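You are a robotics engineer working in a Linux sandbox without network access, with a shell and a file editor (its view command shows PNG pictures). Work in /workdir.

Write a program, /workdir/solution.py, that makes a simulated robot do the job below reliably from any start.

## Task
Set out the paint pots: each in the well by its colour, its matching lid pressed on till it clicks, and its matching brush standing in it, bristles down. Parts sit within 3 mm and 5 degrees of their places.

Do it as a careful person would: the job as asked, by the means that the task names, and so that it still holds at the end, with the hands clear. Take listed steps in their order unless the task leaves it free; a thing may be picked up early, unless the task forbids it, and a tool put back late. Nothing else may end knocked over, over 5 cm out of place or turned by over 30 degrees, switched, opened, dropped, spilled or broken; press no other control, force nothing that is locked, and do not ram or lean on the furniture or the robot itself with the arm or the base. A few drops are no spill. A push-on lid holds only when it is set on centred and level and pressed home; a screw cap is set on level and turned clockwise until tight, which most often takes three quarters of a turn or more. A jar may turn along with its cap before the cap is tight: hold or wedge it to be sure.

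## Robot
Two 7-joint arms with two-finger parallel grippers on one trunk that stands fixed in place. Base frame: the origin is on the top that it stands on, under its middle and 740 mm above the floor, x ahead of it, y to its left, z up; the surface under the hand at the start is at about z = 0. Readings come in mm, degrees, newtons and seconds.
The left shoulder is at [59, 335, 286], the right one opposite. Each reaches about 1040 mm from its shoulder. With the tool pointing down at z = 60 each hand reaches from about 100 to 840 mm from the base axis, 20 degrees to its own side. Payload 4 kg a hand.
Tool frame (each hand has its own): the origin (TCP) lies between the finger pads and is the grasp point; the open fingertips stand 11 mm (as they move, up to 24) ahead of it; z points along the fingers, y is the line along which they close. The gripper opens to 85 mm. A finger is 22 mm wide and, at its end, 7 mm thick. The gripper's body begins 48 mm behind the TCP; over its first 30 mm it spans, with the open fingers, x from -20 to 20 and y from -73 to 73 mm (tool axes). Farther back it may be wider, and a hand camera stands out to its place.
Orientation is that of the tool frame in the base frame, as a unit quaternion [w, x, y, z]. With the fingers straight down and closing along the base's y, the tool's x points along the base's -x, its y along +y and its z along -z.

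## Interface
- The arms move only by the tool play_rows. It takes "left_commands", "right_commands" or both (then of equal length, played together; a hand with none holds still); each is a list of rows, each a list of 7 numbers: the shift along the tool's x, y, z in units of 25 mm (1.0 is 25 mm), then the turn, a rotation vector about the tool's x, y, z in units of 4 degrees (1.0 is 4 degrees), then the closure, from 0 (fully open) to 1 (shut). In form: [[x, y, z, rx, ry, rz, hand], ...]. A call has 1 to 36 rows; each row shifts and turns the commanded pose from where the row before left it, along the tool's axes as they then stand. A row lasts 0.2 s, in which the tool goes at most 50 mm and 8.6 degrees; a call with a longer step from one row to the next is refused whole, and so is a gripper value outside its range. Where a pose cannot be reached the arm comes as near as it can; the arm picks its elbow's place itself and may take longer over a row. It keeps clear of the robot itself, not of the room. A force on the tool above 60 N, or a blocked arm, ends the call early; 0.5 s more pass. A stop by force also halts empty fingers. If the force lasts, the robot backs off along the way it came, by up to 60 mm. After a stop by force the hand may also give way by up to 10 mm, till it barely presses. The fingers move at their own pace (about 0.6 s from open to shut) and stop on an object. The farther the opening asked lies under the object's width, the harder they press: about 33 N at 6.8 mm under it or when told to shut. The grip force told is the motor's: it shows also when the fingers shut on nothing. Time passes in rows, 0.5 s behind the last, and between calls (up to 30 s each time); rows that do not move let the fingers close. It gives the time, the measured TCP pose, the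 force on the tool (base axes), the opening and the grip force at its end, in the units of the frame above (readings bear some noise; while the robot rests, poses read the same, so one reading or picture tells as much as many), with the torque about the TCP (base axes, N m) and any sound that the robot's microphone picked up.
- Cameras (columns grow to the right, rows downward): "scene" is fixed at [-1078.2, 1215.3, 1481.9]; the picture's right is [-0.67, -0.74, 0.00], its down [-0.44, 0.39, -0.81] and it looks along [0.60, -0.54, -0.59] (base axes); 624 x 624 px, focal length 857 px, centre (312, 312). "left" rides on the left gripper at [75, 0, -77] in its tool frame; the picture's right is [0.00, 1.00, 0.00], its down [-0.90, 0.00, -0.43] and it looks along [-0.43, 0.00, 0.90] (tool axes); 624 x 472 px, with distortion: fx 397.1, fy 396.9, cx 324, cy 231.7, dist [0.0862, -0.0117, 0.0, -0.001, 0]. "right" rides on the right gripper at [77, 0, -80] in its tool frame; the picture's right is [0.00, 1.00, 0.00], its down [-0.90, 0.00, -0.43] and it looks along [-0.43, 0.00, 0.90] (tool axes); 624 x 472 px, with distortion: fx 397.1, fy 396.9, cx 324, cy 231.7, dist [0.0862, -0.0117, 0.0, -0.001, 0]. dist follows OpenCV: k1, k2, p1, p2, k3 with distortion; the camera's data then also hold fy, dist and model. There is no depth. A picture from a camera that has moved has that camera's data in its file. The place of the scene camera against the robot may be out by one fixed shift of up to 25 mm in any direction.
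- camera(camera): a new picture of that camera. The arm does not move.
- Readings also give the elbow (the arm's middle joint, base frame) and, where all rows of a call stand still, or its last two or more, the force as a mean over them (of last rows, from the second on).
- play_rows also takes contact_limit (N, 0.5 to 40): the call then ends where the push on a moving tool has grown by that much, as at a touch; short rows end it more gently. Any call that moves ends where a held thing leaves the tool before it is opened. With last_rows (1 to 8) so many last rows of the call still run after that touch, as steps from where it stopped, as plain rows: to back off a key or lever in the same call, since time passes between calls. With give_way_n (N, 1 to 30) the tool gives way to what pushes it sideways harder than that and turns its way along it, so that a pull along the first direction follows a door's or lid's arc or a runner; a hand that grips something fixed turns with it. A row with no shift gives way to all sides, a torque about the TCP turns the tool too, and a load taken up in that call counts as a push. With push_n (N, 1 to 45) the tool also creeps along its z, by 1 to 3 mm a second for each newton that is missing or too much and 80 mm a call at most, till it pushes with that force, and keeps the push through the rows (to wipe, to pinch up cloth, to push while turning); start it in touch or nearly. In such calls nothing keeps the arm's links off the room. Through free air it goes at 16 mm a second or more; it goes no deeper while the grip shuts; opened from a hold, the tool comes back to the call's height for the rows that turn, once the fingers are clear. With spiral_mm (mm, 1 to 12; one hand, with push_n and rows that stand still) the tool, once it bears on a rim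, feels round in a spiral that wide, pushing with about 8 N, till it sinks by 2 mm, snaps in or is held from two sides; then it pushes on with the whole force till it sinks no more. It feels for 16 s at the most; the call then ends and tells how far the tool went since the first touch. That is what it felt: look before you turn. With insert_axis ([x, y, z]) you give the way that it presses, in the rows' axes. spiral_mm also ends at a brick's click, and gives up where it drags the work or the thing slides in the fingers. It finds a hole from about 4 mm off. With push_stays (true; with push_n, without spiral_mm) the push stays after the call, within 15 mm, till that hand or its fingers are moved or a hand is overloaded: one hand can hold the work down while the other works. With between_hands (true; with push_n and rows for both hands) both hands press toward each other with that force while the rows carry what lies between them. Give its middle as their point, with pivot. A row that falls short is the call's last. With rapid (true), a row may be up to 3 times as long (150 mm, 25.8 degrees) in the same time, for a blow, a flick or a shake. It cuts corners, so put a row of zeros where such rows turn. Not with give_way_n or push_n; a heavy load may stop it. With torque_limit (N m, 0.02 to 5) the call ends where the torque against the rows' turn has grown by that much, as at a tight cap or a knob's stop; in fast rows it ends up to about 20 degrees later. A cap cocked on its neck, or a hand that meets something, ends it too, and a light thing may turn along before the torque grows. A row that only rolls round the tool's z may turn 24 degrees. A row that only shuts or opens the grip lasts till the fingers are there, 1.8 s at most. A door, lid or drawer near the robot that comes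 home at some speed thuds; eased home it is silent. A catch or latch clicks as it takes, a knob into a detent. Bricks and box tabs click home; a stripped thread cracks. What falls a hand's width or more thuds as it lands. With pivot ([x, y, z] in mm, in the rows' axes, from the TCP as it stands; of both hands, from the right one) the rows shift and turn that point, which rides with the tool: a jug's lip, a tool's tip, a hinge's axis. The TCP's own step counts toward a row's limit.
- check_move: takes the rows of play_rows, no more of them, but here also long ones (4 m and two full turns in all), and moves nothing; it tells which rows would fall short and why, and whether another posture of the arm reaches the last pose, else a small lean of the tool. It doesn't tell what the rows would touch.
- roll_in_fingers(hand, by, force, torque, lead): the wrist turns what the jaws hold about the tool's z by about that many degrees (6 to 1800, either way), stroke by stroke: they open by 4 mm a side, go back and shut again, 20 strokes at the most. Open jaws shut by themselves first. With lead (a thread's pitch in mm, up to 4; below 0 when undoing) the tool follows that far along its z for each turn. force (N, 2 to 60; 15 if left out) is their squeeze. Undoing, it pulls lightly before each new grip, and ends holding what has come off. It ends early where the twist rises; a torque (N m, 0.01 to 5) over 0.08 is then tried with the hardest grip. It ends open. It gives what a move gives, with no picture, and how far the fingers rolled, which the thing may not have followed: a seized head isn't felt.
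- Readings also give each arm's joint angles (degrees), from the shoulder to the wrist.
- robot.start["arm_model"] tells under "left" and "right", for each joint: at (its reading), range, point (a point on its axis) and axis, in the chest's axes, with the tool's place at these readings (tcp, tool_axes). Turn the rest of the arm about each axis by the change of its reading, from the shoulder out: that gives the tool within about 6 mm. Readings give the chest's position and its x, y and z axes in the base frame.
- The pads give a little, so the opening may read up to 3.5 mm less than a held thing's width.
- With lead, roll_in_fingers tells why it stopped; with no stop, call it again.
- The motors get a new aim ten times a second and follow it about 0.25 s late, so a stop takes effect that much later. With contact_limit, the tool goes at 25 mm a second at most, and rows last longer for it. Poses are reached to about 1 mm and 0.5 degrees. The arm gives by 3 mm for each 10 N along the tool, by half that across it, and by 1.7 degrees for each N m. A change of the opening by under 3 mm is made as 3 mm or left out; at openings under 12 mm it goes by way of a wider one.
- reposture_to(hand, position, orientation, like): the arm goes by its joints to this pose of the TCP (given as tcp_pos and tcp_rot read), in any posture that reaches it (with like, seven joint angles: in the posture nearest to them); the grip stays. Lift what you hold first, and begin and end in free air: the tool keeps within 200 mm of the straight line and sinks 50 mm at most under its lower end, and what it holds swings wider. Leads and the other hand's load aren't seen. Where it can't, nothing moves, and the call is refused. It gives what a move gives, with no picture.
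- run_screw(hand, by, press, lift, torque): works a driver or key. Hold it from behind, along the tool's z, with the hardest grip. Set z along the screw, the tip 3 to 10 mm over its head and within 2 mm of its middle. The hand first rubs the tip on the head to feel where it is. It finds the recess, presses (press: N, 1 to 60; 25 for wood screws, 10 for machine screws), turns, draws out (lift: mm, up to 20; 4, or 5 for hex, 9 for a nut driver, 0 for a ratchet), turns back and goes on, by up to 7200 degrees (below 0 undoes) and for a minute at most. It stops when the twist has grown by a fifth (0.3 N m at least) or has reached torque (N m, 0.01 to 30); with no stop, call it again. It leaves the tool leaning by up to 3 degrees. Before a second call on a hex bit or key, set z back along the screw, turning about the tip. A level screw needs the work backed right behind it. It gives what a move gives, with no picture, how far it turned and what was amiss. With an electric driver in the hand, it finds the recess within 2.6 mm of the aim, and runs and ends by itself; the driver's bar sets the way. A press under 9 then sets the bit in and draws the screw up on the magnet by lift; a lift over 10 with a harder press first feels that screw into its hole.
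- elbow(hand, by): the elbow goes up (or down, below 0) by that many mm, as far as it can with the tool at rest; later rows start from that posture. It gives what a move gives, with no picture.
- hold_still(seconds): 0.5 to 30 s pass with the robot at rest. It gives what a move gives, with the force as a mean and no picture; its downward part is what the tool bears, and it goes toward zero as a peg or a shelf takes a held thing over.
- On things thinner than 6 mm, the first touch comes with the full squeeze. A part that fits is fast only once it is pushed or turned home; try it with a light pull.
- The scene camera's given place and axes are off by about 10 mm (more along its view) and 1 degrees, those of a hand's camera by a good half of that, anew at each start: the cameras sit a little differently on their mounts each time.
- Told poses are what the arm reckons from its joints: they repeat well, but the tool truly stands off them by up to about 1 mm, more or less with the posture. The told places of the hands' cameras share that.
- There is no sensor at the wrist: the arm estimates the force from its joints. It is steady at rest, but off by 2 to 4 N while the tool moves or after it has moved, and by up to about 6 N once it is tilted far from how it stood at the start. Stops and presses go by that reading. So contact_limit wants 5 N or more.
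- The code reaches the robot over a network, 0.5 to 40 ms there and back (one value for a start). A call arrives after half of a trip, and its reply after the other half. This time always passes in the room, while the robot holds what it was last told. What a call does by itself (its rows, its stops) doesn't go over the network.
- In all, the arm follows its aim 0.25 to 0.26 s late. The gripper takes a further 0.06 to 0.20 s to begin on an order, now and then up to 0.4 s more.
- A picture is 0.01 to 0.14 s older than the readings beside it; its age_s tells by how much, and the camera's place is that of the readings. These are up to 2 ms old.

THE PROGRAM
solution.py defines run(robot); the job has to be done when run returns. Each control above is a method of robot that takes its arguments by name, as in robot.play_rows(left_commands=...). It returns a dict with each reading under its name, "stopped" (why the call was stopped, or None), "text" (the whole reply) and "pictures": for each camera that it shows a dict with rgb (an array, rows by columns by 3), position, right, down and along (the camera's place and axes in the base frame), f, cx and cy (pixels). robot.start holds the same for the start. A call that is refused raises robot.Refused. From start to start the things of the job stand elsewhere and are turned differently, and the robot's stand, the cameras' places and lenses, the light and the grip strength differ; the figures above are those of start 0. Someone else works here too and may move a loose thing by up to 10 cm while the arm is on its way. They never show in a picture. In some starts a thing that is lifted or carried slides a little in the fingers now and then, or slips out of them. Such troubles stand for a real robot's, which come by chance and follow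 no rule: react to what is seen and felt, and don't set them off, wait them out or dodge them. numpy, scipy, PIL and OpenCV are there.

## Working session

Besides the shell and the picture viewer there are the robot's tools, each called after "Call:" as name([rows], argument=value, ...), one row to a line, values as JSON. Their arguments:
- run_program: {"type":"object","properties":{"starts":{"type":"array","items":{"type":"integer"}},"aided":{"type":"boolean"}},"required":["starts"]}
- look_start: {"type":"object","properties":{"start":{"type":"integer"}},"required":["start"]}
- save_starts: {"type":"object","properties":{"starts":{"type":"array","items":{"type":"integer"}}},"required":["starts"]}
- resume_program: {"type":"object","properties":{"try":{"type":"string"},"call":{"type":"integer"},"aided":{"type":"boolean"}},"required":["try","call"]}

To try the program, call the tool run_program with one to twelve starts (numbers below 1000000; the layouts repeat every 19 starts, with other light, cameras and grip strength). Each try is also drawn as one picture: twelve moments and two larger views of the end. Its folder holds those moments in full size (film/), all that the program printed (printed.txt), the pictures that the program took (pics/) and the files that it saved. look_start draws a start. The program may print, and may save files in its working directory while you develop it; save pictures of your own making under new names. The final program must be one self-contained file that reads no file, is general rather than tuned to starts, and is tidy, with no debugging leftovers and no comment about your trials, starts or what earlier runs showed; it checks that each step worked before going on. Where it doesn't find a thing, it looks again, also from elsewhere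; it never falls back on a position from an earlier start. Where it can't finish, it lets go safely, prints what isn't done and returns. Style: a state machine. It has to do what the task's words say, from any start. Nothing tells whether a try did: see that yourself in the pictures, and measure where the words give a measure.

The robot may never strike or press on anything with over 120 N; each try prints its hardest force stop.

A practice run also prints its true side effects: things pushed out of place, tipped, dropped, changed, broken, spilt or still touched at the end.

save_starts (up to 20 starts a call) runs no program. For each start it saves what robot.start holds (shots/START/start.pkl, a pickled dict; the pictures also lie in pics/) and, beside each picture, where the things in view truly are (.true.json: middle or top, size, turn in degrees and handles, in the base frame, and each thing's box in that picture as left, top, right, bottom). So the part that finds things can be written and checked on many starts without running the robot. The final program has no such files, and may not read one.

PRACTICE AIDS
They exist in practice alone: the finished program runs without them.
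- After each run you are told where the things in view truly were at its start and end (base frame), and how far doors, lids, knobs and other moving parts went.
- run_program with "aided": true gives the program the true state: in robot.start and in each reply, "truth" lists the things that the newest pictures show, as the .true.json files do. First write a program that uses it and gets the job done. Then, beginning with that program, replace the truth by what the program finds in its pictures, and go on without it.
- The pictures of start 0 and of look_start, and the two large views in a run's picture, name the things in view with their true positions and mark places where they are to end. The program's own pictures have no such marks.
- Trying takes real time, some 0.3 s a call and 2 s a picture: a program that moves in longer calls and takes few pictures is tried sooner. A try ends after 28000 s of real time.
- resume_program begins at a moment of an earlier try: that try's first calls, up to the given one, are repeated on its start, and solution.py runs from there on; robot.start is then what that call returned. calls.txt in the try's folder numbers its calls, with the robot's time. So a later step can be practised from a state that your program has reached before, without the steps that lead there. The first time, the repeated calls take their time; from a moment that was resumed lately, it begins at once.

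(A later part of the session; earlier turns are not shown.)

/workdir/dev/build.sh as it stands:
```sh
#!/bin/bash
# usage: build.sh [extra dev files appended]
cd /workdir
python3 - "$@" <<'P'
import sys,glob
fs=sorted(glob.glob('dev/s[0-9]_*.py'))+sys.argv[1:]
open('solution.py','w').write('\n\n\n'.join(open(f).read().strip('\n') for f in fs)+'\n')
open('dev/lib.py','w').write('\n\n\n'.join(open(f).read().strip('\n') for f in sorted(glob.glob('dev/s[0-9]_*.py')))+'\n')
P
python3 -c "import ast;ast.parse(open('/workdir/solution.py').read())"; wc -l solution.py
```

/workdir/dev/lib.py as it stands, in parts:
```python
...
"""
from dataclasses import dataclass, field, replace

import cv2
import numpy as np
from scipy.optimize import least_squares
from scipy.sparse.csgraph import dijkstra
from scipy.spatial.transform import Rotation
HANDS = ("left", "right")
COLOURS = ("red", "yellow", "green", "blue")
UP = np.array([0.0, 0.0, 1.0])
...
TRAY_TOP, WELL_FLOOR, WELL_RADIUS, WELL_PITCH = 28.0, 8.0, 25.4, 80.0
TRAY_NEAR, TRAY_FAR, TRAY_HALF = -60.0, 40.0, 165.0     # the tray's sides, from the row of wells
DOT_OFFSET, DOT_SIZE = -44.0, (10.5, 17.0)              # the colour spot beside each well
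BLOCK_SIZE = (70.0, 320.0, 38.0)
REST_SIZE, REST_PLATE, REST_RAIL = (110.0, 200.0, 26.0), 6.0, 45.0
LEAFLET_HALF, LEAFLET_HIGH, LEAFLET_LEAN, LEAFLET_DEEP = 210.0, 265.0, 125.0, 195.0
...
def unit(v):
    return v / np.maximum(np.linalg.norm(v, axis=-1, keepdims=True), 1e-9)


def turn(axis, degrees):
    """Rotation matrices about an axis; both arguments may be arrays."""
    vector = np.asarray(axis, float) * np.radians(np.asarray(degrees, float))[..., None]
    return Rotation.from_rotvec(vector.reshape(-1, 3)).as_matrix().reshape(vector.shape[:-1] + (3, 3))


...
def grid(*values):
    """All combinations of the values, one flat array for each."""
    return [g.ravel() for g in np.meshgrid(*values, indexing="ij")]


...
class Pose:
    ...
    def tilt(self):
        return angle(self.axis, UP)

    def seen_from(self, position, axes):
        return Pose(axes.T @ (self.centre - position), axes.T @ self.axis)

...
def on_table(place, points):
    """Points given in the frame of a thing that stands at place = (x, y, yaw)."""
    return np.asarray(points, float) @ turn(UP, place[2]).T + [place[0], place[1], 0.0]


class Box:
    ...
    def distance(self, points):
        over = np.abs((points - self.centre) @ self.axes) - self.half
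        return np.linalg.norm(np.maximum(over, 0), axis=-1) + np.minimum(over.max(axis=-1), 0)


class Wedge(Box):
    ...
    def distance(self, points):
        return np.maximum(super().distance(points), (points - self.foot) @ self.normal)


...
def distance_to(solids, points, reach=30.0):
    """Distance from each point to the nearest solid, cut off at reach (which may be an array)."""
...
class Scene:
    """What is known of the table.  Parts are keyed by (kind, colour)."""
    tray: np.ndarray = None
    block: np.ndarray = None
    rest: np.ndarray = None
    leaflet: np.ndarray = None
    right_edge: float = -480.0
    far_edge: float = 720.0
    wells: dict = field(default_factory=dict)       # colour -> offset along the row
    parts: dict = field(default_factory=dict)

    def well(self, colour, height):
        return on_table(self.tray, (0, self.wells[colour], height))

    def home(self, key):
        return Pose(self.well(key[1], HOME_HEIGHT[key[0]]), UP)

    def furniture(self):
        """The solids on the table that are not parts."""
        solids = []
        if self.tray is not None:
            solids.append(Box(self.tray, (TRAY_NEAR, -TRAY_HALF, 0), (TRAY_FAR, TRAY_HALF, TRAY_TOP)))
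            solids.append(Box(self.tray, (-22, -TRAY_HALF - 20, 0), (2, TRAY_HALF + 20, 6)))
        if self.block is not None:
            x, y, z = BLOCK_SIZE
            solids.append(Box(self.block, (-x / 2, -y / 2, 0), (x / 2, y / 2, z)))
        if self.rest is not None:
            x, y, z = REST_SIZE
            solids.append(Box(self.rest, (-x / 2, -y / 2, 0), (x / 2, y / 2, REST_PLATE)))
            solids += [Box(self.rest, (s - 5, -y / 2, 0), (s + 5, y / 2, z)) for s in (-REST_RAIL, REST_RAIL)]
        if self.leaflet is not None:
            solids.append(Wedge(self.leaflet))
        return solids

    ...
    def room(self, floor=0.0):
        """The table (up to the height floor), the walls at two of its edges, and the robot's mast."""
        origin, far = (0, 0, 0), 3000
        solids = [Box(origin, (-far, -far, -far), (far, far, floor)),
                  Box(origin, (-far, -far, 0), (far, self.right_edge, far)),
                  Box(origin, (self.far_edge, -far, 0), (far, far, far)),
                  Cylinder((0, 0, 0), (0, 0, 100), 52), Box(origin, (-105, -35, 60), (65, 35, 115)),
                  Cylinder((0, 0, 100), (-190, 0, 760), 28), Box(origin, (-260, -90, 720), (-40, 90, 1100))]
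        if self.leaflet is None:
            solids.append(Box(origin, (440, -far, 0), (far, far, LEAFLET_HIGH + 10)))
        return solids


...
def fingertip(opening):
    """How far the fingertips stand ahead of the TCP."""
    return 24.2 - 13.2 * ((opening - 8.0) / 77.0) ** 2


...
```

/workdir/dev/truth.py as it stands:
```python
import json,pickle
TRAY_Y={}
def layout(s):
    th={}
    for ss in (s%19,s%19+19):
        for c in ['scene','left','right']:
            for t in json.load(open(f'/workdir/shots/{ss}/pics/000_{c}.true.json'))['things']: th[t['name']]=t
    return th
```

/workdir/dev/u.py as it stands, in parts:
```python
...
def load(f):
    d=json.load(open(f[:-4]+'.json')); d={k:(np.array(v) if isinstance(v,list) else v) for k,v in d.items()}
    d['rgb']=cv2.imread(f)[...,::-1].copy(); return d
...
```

```bash
cd /workdir; cat > dev/s4_vision.py <<'E'
# ---------------------------------------------------------------- pictures, and fitting outlines to them

RED, YELLOW, GREEN, BLUE, WOOD, WHITE, TABLE, OTHER = range(8)


def classify(rgb):
    """A label for each pixel of a picture that is scaled so that the table top is (1, 1, 1)."""
    hue, saturation, value = cv2.split(cv2.cvtColor(cv2.GaussianBlur(rgb, (0, 0), 0.8), cv2.COLOR_RGB2HSV))
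    hue = (hue + 30) % 360 - 30
    labels = np.full(hue.shape, OTHER, np.uint8)
    labels[(saturation < 0.15) & (value > 0.35) & (value < 1.6)] = TABLE
    labels[(saturation < 0.26) & (saturation > 0.06) & (value > 1.2) & (hue > -10) & (hue < 70)] = WHITE
    labels[(saturation > 0.26) & (hue > 13) & (hue < 38) & (value > 0.2)] = WOOD
    for label, low, high, least in ((RED, -20, 11, 0.45), (YELLOW, 36.5, 60, 0.66), (GREEN, 90, 138, 0.3), (BLUE, 218, 245, 0.4)):
        labels[(hue > low) & (hue < high) & (saturation > least) & (value > 0.06)] = label
    return labels


def table_colour(rgb):
    pixels = rgb[:280:4, ::4].reshape(-1, 3).astype(float)
    return np.median(pixels[pixels.min(axis=1) > 0.7 * pixels.max(axis=1)], axis=0)


def sample(image, pixels):
    pixels = pixels.astype(np.float32)
    return cv2.remap(image, pixels[..., 0], pixels[..., 1], cv2.INTER_LINEAR)


@dataclass
class Piece:
    """A convex piece of a thing, with the label of its colour.  A mark lies on the thing's surface."""
    points: np.ndarray
    label: int = None
    mark: bool = False


class Camera:
    """What is learnt of a hand's camera: its colour cast, and how it sits off its told place."""

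    def __init__(self):
        self.grey = None
        self.error = np.zeros(6)


class Picture:
    def __init__(self, shot, camera, tcp, tool, opening):
        if camera.grey is None:
            camera.grey = table_colour(shot["rgb"])
        self.camera, self.tcp, self.tool = camera, tcp, tool
        self.told = np.array(shot["position"]), np.array([shot["right"], shot["down"], shot["along"]])
        self.focal, self.middle = np.array([shot["f"], shot.get("fy", shot["f"])]), np.array([shot["cx"], shot["cy"]])
        matrix = np.array([[self.focal[0], 0, shot["cx"]], [0, self.focal[1], shot["cy"]], [0, 0, 1]])
        lens = np.array(shot.get("dist", np.zeros(5)), float)
        self.rgb = cv2.undistort((shot["rgb"] / camera.grey).astype(np.float32), matrix, lens)
        self.frame = cv2.undistort(np.ones(self.rgb.shape[:2], np.float32), matrix, lens) > 0.99
        self.labels, self.opening = classify(self.rgb), opening
        self.settle()

    def placed(self, error):
        position, axes = self.told
        return position + error[:3] @ axes, turn(error[3:], 1.0).T @ axes

    def settle(self):
        """Takes up the camera's latest calibration, and marks what the fingers leave clear."""
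        self.position, self.axes = self.placed(self.camera.error)
        self.clear = self.frame.copy()
        tip, y = fingertip(self.opening), self.opening / 2
        for side in (-1, 1):
            for corners in (grid([-12.0, 12.0], [y - 0.5, y + 9], [tip + 1.5, tip - 40]),
                            grid([-10.0, 10.0], [y + 5, y + 16], [tip - 4, tip - 40]),
                            grid([-16.0, 16.0], [y, y + 34], [tip - 36, tip - 56])):
                self.clear &= ~self.region([self.tcp + (np.transpose(corners) * [1, side, 1]) @ self.tool.T], 1)

    def project(self, local):
        """Pixels of points that are given in the camera's axes."""
        return local[..., :2] / np.maximum(local[..., 2:], 5.0) * self.focal + self.middle

    def pixels(self, points):
        return self.project((points - self.position) @ self.axes.T)

    def at_height(self, pixels, height):
        rays = np.append((pixels - self.middle) / self.focal, np.ones(np.shape(pixels)[:-1] + (1,)), axis=-1) @ self.axes
        return self.position + rays * ((height - self.position[2]) / np.minimum(rays[..., 2], -1e-3))[..., None]

    def shows(self, pixels):
        column, row = np.moveaxis(np.round(pixels).astype(int), -1, 0)
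        inside = (column > 1) & (column < self.clear.shape[1] - 2) & (row > 1) & (row < self.clear.shape[0] - 2)
        return inside & self.clear[row * inside, column * inside]

    def region(self, bodies, grow=0):
        """The pixels that convex bodies cover."""
        mask = np.zeros(self.labels.shape, np.uint8)
        for points in bodies:
            cv2.fillConvexPoly(mask, cv2.convexHull(np.round(self.pixels(points) * 4).astype(np.int32)), 1, shift=2)
        return cv2.dilate(mask, np.ones((2 * grow + 1, 2 * grow + 1), np.uint8)) > 0

    def outline(self, pieces, origin, rotation, solids):
        """For each piece, the points of its outline that can be seen, with their pixels and normals."""
        hulls = []
        for piece in pieces:
            pixels = self.project(origin + piece.points @ rotation.T)
            order = cv2.convexHull(pixels.astype(np.float32), returnPoints=False)[:, 0]
            sides = np.roll(pixels[order], -1, axis=0) - pixels[order]
            hulls.append((piece.points[order], pixels[order], sides, unit(sides[:, ::-1] * [1, -1])))
        for piece, (corners, _, sides, normals) in zip(pieces, hulls):
            ends = np.cumsum(np.minimum(np.linalg.norm(sides, axis=1), 500) + 1e-6)
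            place = np.interp(np.arange(0, ends[-1], max(3.0, ends[-1] / 150)), np.r_[0, ends], np.arange(len(ends) + 1))
            k, share = place.astype(int), place[:, None] % 1
            points = corners[k] * (1 - share) + corners[(k + 1) % len(corners)] * share
            local = origin + points @ rotation.T
            pixels = self.project(local)
            keep = (local[:, 2] > 20) & self.shows(pixels - 3 * normals[k]) & self.shows(pixels + 3 * normals[k])
            for other, (_, around, _, outward) in zip(pieces, hulls):
                if other is not piece and not other.mark and not piece.mark:
                    keep &= (pixels @ outward.T - np.sum(around * outward, axis=1)).max(axis=1) > 2
            if solids and keep.any():
                sight = local[keep] @ self.axes
                way = self.position + sight[:, None] - np.geomspace(2, 150, 16)[:, None] * unit(sight)[:, None]
                keep[keep] = distance_to(solids, way, 1.0).min(axis=1) > -1
            yield piece, points[keep], pixels[keep], normals[k][keep]

    def edges(self, pieces, origin, rotation, reach, solids):
        """Looks along each outline's normals for its edge: points, edge pixels, normals, and which were found."""
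        steps = np.arange(-reach - 5, reach + 5.1, 0.5)
        result = [(np.zeros((0, 3)), np.zeros((0, 2)), np.zeros((0, 2)), np.zeros(0, bool))]
        for piece, points, pixels, normals in self.outline(pieces, origin, rotation, solids):
            if not len(points):
                continue
            line, rows = pixels[:, None] + steps[:, None] * normals[:, None], np.arange(len(points))
            colours = sample(self.rgb, line)
            slope = np.roll(colours, 2, axis=1) - np.roll(colours, -2, axis=1)
            nearness = (np.abs(steps) <= reach) * (1 - 0.15 * np.abs(steps) / reach)
            if piece.label is None:
                strength = np.linalg.norm(slope, axis=2) * (np.abs(steps) <= reach)
                found = strength.max(axis=1) > 0.08
            else:
                member = sample((self.labels == piece.label).astype(np.float32), line)
                contrast = sum(np.roll(member, k, axis=1) - np.roll(member, -k, axis=1) for k in (2, 4, 6)) / 3
                best = (contrast * nearness).argmax(axis=1)
                found = contrast[rows, best] > 0.6
                step = colours[rows, best - 5] - colours[rows, best + 5]
                strength = np.einsum("nkc,nc->nk", slope, step) * (np.abs(steps - steps[best, None]) <= 2)
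            best = np.clip(strength.argmax(axis=1), 1, len(steps) - 2)
            before, peak, after = (strength[rows, best + k] for k in (-1, 0, 1))
            shift = steps[best] + 0.25 * np.clip((after - before) / np.maximum(2 * peak - before - after, 1e-6), -1, 1)
            edge = pixels + shift[:, None] * normals
            result.append((points, edge, normals, found & self.shows(edge + 2 * normals)))
        return [np.concatenate(column) for column in zip(*result)]


def fit(pictures, pieces, view, start, spread, ranges, solids=()):
    """Fits a thing's outline to pictures.  view(x, picture) gives the thing's origin and axes in the camera's.

    x is held near start by spread; ranges are the search ranges of the rounds in pixels.  Returns x
    and, for each picture, how many outline points it shows and how many of those lie on an edge.
    """
    size, count = len(start), len(pictures)
    sway = 0.7 if count > 1 else 1e-3           # each picture's told place is a little off
    start, spread = np.r_[start, np.zeros(3 * count)], np.r_[spread, np.full(3 * count, sway)]

    def seen(x, k):
        origin, rotation = view(x[:size], pictures[k])
        return origin + x[size + 3 * k:size + 3 * k + 3], rotation

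    def misses(x, k):
        points, edge, normals, found = edges[k]
        origin, rotation = seen(x, k)
        return np.sum((pictures[k].project(origin + points[found] @ rotation.T) - edge[found]) * normals[found], axis=1)

    x, nudges = start.copy(), np.eye(len(start)) * 0.01
    for reach in ranges:
        edges = [pictures[k].edges(pieces, *seen(x, k), reach, solids) for k in range(count)]
        for scale in (reach / 2, reach / 4, reach / 4):
            normal, gradient = np.diag(2.0 / spread ** 2), 2.0 * (x - start) / spread ** 2
            for k in range(count):
                free = np.r_[:size, size + 3 * k:size + 3 * k + 3]
                miss = misses(x, k)
                rate = np.array([misses(x + nudges[j], k) - miss for j in free]) / 0.01
                weighted = rate / (1 + (miss / scale) ** 2)
                normal[np.ix_(free, free)] += weighted @ rate.T
                gradient[free] += weighted @ miss
            x = x - np.linalg.solve(normal, gradient)
    return x[:size], np.array([(len(edges[k][0]), np.sum(np.abs(misses(x, k)) < 1.3)) for k in range(count)])


def in_camera(position, axes, origin, rotation):
    return axes @ (origin - position), axes @ rotation


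def standing(place, picture):
    return in_camera(picture.position, picture.axes, np.r_[place[:2], 0.0], turn(UP, place[2]))


def ring(height, radius, middle=(0.0, 0.0)):
    t = np.linspace(0, 2 * np.pi, 48, endpoint=False)
    return np.c_[np.c_[np.cos(t), np.sin(t)] * radius + middle, np.full(len(t), height)]


def cuboid(xs, ys, zs):
    return np.transpose(grid(xs, ys, zs)).astype(float)


def blobs(mask, least):
    count, labels, stats, _ = cv2.connectedComponentsWithStats(mask.astype(np.uint8))
    return [np.argwhere(labels == k)[:, ::-1] for k in range(1, count) if stats[k, cv2.CC_STAT_AREA] >= least]


# ---------------------------------------------------------------- the tray and the other furniture

def dots(scene):
    return [Piece(ring(TRAY_TOP, DOT_SIZE, (DOT_OFFSET, y)), COLOURS.index(c), True) for c, y in scene.wells.items()]


def tray_marks(scene):
    wells = [Piece(ring(TRAY_TOP, WELL_RADIUS, (0, y)), None, True) for c, y in scene.wells.items()
             if ("pot", c) not in scene.parts or not scene.is_home(("pot", c))]
    return dots(scene) + wells + [Piece(cuboid([TRAY_NEAR, TRAY_FAR], [-TRAY_HALF, TRAY_HALF], [TRAY_TOP]), None, True)]


def find_tray(picture, scene):
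    """Looks for four colour spots in a row, and notes the tray's place and which well is which."""
    spots = []
    for label in range(4):
        for blob in blobs((picture.labels == label) & picture.clear, 100):
            points = picture.at_height(blob, TRAY_TOP)[:, :2]
            if np.all(np.abs(2 * np.sqrt(np.linalg.eigvalsh(np.cov(points.T))) - DOT_SIZE) < 5):
                spots.append((label, points.mean(axis=0)))
    offsets = (np.arange(4) - 1.5) * WELL_PITCH
    for row in combinations(sorted(spots, key=lambda spot: spot[1][1]), 4):
        labels, points = [spot[0] for spot in row], np.array([spot[1] for spot in row])
        middle, direction = points.mean(axis=0), unit(points[-1] - points[0])
        if len(set(labels)) == 4 and np.abs(points - middle - np.outer(offsets, direction)).max() < 10:
            place = np.r_[middle, np.degrees(np.arctan2(-direction[0], direction[1]))]
            scene.tray = np.r_[on_table(place, (-DOT_OFFSET, 0, 0))[:2], place[2]]
            scene.wells = {COLOURS[label]: y for label, y in zip(labels, offsets)}
            return True
    return False


def calibrate(pictures, scene, tray_spread):
    """Fits the tray's place and one camera's error to its pictures.  Returns the share of edges that agree."""
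    def view(x, picture):
        return in_camera(*picture.placed(x[3:]), np.r_[x[:2], 0.0], turn(UP, x[2]))

    camera, spread = pictures[0].camera, np.r_[tray_spread, 6, 6, 6, 0.7, 0.7, 0.7]
    x, _ = fit(pictures, dots(scene), view, np.r_[scene.tray, camera.error], spread, (28, 14, 7))
    x, support = fit(pictures, tray_marks(scene), view, x, spread, (4, 3, 2, 2))
    scene.tray, camera.error = x[:3], x[3:]
    for picture in pictures:
        picture.settle()
    return support[:, 1] / np.maximum(support[:, 0], 1)


class Map:
    """Views of the table from above, pieced together from pictures."""
    CELL = 4.0

    def __init__(self, pictures):
        self.pictures = pictures
        self.x, self.y = np.arange(-200, 1000, self.CELL), np.arange(-1000, 900, self.CELL)
        self.cells = np.stack(np.meshgrid(self.x, self.y, [0.0], indexing="ij"), axis=-1)[:, :, 0]

    def view(self, label, height):
        """From 1 where all pictures show the label at that height to -1 where none does; paint does not count."""
        total, count = 0.0, 0.5
        for picture in self.pictures:
            votes = np.where(picture.labels == label, 1.0, -1.0) * (picture.clear & (picture.labels > BLUE))
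            votes = sample(votes.astype(np.float32), picture.pixels(self.cells + height * UP))
            total, count = total + votes, count + np.abs(votes)
        return total / count

    def extent(self, inside):
        """The least and greatest x and y to which the table top is seen to reach from a point inside it."""
        top = cv2.erode((self.view(TABLE, 0.0) > 0.3).astype(np.uint8), np.ones((3, 3), np.uint8))
        bounds = []
        for k, values in enumerate((self.x, self.y)):
            bare = values[top.sum(axis=1 - k) * self.CELL < 60]
            bounds.append((bare[bare < inside[k]].max(initial=values[0]), bare[bare > inside[k]].min(initial=values[-1])))
        return np.array(bounds)

    def search(self, view, patches, yaws):
        """The place at which patches (solid, weight) agree best with a view, and how well (up to 1)."""
        half = 60
        offsets = self.cells[:2 * half + 1, :2 * half + 1] - self.cells[half, half] + UP
        best = (-np.inf, None)
        for yaw in yaws:
            kernel = sum(weight * (Box((0, 0, yaw), (*low, 0), (*high, 2)).distance(offsets) < 0) for low, high, weight in patches)
            score = cv2.filter2D(view, -1, (kernel / np.abs(kernel).sum()).astype(np.float32), borderType=cv2.BORDER_CONSTANT)
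            i, j = np.unravel_index(score.argmax(), score.shape)
            if score[i, j] > best[0]:
                best = score[i, j], np.array([self.x[i], self.y[j], yaw])
        return best


def leaflet_sheet():
    return np.array([(LEAFLET_LEAN * h, y, LEAFLET_HIGH * h) for h in (0, 1) for y in (-LEAFLET_HALF, LEAFLET_HALF)])


def find_furniture(pictures, scene):
    """Notes the table's edges and the places of the leaflet, the lid block and the brush rest."""
    def refined(score, place, pieces, solids):
        if score < 0.3:
            return None
        near = [p for p in pictures if p.shows(p.pixels(on_table(place, np.vstack([q.points for q in pieces])))).any()]
        return fit(near, pieces, standing, place, [8, 8, 3], (10, 6, 3), solids)[0]

    plan = Map(pictures)
    scene.table = plan.extent(scene.tray)
    within = np.all((plan.cells[..., :2] > scene.table[:, 0]) & (plan.cells[..., :2] < scene.table[:, 1]), axis=-1)
    foot = [((0, -LEAFLET_HALF), (40, LEAFLET_HALF), 2), ((-20, -LEAFLET_HALF - 25), (40, LEAFLET_HALF + 25), -1)]
    found = plan.search(plan.view(WHITE, 0.0) * within, foot, np.arange(-45, 46, 3))
    scene.leaflet = refined(*found, [Piece(leaflet_sheet(), WHITE)], [])
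    scene.block = scene.rest = None
    x, y, z = np.array(REST_SIZE) / [2, 2, 1]
    rest = [cuboid([-x, x], [10 - y, y - 10], [0, REST_PLATE])]
    rest += [cuboid([s - 5, s + 5], [-y, y], [0, z]) for s in (-REST_RAIL, REST_RAIL)]
    x, y, z = np.array(BLOCK_SIZE) / [2, 2, 1]
    for name, bodies in (("block", [cuboid([-x, x], [-y, y], [0, z])]), ("rest", rest)):
        solids, corner = scene.furniture(), np.vstack(bodies).max(axis=0)
        view = plan.view(WOOD, corner[2] * 0.6)
        view[distance_to(solids, plan.cells + UP, 10.0) < 4] = -0.3
        patches = [(-corner[:2], corner[:2], 2), (-corner[:2] - 14, corner[:2] + 14, -1)]
        found = plan.search(np.where(within, view, -1), patches, np.arange(-90, 90, 3))
        setattr(scene, name, refined(*found, [Piece(body, WOOD) for body in bodies], solids))
E
python3 - <<'E'
s=open('/workdir/dev/s1_base.py').read()
s=s.replace("from dataclasses import dataclass, field, replace\n","from dataclasses import dataclass, field, replace\nfrom itertools import combinations\n").replace("from scipy.optimize import least_squares\n","")
s=s.replace("""    right_edge: float = -480.0
    far_edge: float = 720.0
""","""    table: np.ndarray = field(default_factory=lambda: np.array([[0.0, 720.0], [-480.0, 480.0]]))    # its x and y bounds
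""").replace("self.right_edge","self.table[1, 0]").replace("self.far_edge","self.table[0, 1]")
s=s.replace("""    def furniture(self):""","""    def is_home(self, key):
        pose, home = self.parts[key], self.home(key)
        return np.linalg.norm(pose.centre - home.centre) < 8 and pose.tilt() < 12

    def furniture(self):""")
open('/workdir/dev/s1_base.py','w').write(s)
E
dev/build.sh
cat > dev/t4.py <<'E'
import sys,glob,pickle,time; sys.path.insert(0,'/workdir/dev')
from lib import *
from truth import layout
np.set_printoptions(precision=1,suppress=True,linewidth=170)
PAL=np.array([[0,0,255],[0,255,255],[0,200,0],[255,0,0],[60,120,170],[255,255,255],[120,120,120],[255,0,255]],np.uint8)
def labimg(p):
    im=PAL[p.labels]; im[~p.clear]//=3; return im
def survey(d,furn=True):
    s=int(d.split('start')[1]); th=layout(s); sh=pickle.load(open(d+'/shots.pkl','rb'))
    scene=Scene(); cams={h:Camera() for h in HANDS}; pics=[]; info=''
    for h in HANDS:
        ps=[Picture(x['shot'],cams[h],*x['pose'],x['opening']) for x in sh if x['hand']==h and x['tag']=='tray']
        if scene.tray is None: assert any(find_tray(p,scene) for p in ps)
        sup=calibrate(ps,scene,[20,20,3])
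        info+=f' {h[0]} {scene.tray} {cams[h].error} {np.round(sup*100).astype(int)}'
        pics+=ps+[Picture(x['shot'],cams[h],*x['pose'],x['opening']) for x in sh if x['hand']==h and x['tag']!='tray']
    if furn: find_furniture(pics,scene)
    return s,th,scene,pics,info
def truth_place(th,n):
    t=th[n]; p=np.r_[t['centre'][:2],t['yaw']+90]
    if n=='leaflet': p[:2]=on_table(p,(-96.5,0,0))[:2]
    return p
if __name__=='__main__':
  for d in sorted(glob.glob('runs/00[78]_start*')):
    t0=time.time(); s,th,scene,pics,info=survey(d)
    print(s,info)
    print('   ',scene.table.ravel(),*[(getattr(scene,k)-truth_place(th,n)) if getattr(scene,k) is not None else None for k,n in (('leaflet','leaflet'),('block','lid block'),('rest','brush rest'))],round(time.time()-t0,1))
    if s==7: cv2.imwrite('v/a.png',cv2.resize(np.vstack([np.hstack([labimg(p) for p in pics[i:i+6]]) for i in (0,6,12)]),None,fx=.45,fy=.45,interpolation=cv2.INTER_AREA))
E
python3 dev/t4.py
```

```text
976 solution.py
0  l [260.2 -29.7  -0.2] [  7.1  -5.2 -17.8  -0.2   0.9   0.1] [100 100 100 100] r [259.6 -31.2   0.4] [-0.6 -0.3  1.1  0.2 -0.2  0. ] [100 100 100 100]
    [-104.  744. -628.  568.] [ 1.3 -0.9  0. ] [-0.4 -0.5 -0.1] [3.2 7.7 0.3] 5.0
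7  l [309.1  20.   -0.1] [ 5.4 -3.7 14.7 -0.   0.1  0. ] [100 100 100 100] r [310.3  20.2  -0.9] [ 3.7  0.9 -0.4 -0.8  0.3 -0. ] [100 100 100 100]
    [ -56.  792. -580.  620.] [ 1.2 -3.1  0.4] [ 0.8 -0.5 -0.4] [-0.8  8.8 -0.7] 3.9
1  l [208.9 -79.   -0.8] [ 3.1  3.  -4.7 -0.7 -0.  -0. ] [100 100 100 100] r [211.4 -82.    0.7] [-5.2 -0.1  0.6 -0.  -0.1  0.1] [100  97 100 100]
    [-152.  696. -668.  520.] [ 0.6 -0.9 -0.2] [ 0.  -1.   0.3] [3.9 4.9 0.1] 4.0
10  l [258.9  70.    0.1] [ 2.   4.8 -5.6  0.1 -0.3 -0. ] [100 100 100 100] r [260.   70.3   0.2] [ 2.6 -0.5 -5.8 -0.4 -0.3 -0. ] [100 100 100 100]
    [-104.  740. -528.  668.] [ 0.4  0.7 -0.3] [-0.1  0.6 -0.1] [-1.9  8.4  0.4] 4.0
2  l [310.2  20.    0.3] [ 0.1  6.8  1.7 -0.5 -0.3 -0. ] [100 100 100 100] r [310.6  21.6  -0.1] [ 6.9 -0.2  6.1  0.1 -0.  -0. ] [100 100 100 100]
    [ -52.  792. -576.  620.] [ 2.6  1.7 -0.5] [0.5 0.6 0.6] [-3.   6.8 -0.5] 4.0
3  l [310.4  21.1   0.3] [-4.6  4.   6.9 -0.3  0.5  0.1] [100 100 100 100] r [309.2  20.2   0.3] [ 3.6 -6.7  5.9 -0.2  0.6  0.1] [100 100 100 100]
    [ -56.  792. -580.  620.] [1.  0.5 0.7] [-0.3  0.8  0.3] [0.1 8.7 0.3] 4.0
4  l [ 311.8 -180.5    0.5] [ 0.2 -2.7 -4.2  0.1  0.4  0. ] [100 100 100 100] r [ 309.5 -179.7   -0.2] [ 0.9  5.7 -1.8 -0.3 -0.  -0.1] [100 100 100 100]
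    [ -56.  792. -660.  420.] [ 2.8  0.6 -0.4] [ 1.5  0.3 -0.4] [ 4.2  8.4 -0.2] 4.0
5  l [309.9 -80.8   0.1] [-2.3 -2.2  4.7  0.3 -0.4 -0.1] [100 100 100 100] r [310.9 -78.9   0.5] [ 2.5  9.9 -1.3 -0.4  0.2  0. ] [ 98 100 100 100]
    [ -52.  796. -656.  516.] [ 1.6 -0.1  0.4] [0.1 0.5 0.2] [6.  6.5 0.9] 4.1
6  l [ 313.1 -179.9    0.6] [ 4.8  0.2 -5.4  0.1  0.3  0. ] [100 100 100  97] r [ 309.9 -178.9   -0.1] [-8.6  7.7 -7.9  0.1 -0.2 -0.1] [ 95 100 100 100]
    [ -56.  792. -672.  420.] [4.7 0.1 0.4] [ 1.5  0.9 -0.2] [-0.5  1.  -0.2] 5.3
8  l [308.8  20.7   0.1] [-6.2 -5.3  4.1  0.5  0.3  0. ] [100 100 100 100] r [308.7  19.1   0. ] [-8.3  4.3 -3.   0.  -0.1 -0. ] [100 100 100  98]
    [ -56.  792. -580.  620.] [ 0.4 -0.9  0. ] [-1.4 -0.1 -0. ] [ 3.   7.5 -0.1] 5.5Traceback (most recent call last):
  File "/workdir/dev/t4.py", line 25, in <module>
    t0=time.time(); s,th,scene,pics,info=survey(d)
                                         ~~~~~~^^^
  File "/workdir/dev/t4.py", line 17, in survey
    if furn: find_furniture(pics,scene)
             ~~~~~~~~~~~~~~^^^^^^^^^^^^
  File "/workdir/dev/lib.py", line 882, in find_furniture
    setattr(scene, name, refined(*found, [Piece(body, WOOD) for body in bodies], solids))
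                         ~~~~~~~^^^^^^^^^^^^^^^^^^^^^^^^^^^^^^^^^^^^^^^^^^^^^^^^^^^^^^^^
  File "/workdir/dev/lib.py", line 863, in refined
    return fit(near, pieces, standing, place, [8, 8, 3], (10, 6, 3), solids)[0]
           ~~~^^^^^^^^^^^^^^^^^^^^^^^^^^^^^^^^^^^^^^^^^^^^^^^^^^^^^^^^^^^^^^
  File "/workdir/dev/lib.py", line 730, in fit
    edges = [pictures[k].edges(pieces, *seen(x, k), reach, solids) for k in range(count)]
             ~~~~~~~~~~~~~~~~~^^^^^^^^^^^^^^^^^^^^^^^^^^^^^^^^^^^^
  File "/workdir/dev/lib.py", line 684, in edges
    for piece, points, pixels, normals in self.outline(pieces, origin, rotation, solids):
                                          ~~~~~~~~~~~~^^^^^^^^^^^^^^^^^^^^^^^^^^^^^^^^^^
  File "/workdir/dev/lib.py", line 667, in outline
    points = corners[k] * (1 - share) + corners[(k + 1) % len(corners)] * share
             ~~~~~~~^^^
IndexError: index 6 is out of bounds for axis 0 with size 6
```

View /workdir/v/a.png

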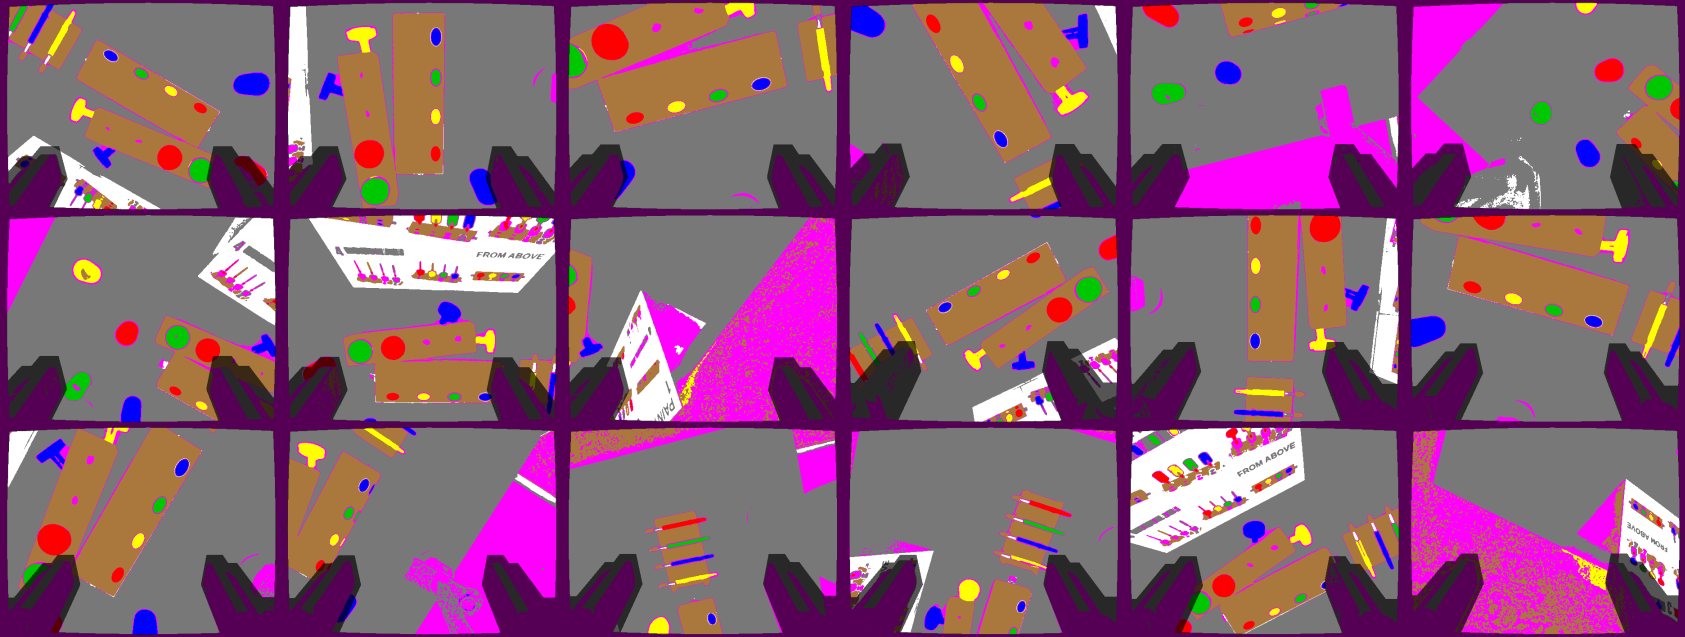

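```bash
cd /workdir; python3 - <<'E'
s=open('dev/s4_vision.py').read()
s=s.replace("np.arange(0, ends[-1], max(3.0, ends[-1] / 150))","np.arange(0, ends[-1] - 1, max(3.0, ends[-1] / 150))")
open('dev/s4_vision.py','w').write(s)
E
dev/build.sh; cat > dev/t5.py <<'E'
from t4 import *
def wp(p,place,z,w=90,h=130,k=3):
    X,Y=np.meshgrid(np.arange(-w,w,1/k),np.arange(-h,h,1/k)); P=on_table(place,np.stack([X,Y,0*X+z],-1))
    im=np.clip(sample(p.rgb,p.pixels(P))*110,0,255).astype(np.uint8)[...,::-1].copy()
    for y in (-100,100): cv2.line(im,(0,(y+h)*k),(40,(y+h)*k),(255,255,255),1)
    for x in (-55,-45,45,55): cv2.line(im,((x+w)*k,0),((x+w)*k,70),(255,255,255),1)
    return im
s,th,scene,pics,info=survey('runs/007_start0',False)
pl=truth_place(th,'brush rest')
cv2.imwrite('v/a.png',np.hstack([wp(pics[14],pl,26),wp(pics[14],pl,5),wp(pics[15],pl,26)]))
E
cd dev; sed -i "s#'runs/#'/workdir/runs/#; s#'v/#'/workdir/v/#" t4.py t5.py; python3 t5.py
```

```text
976 solution.py
```

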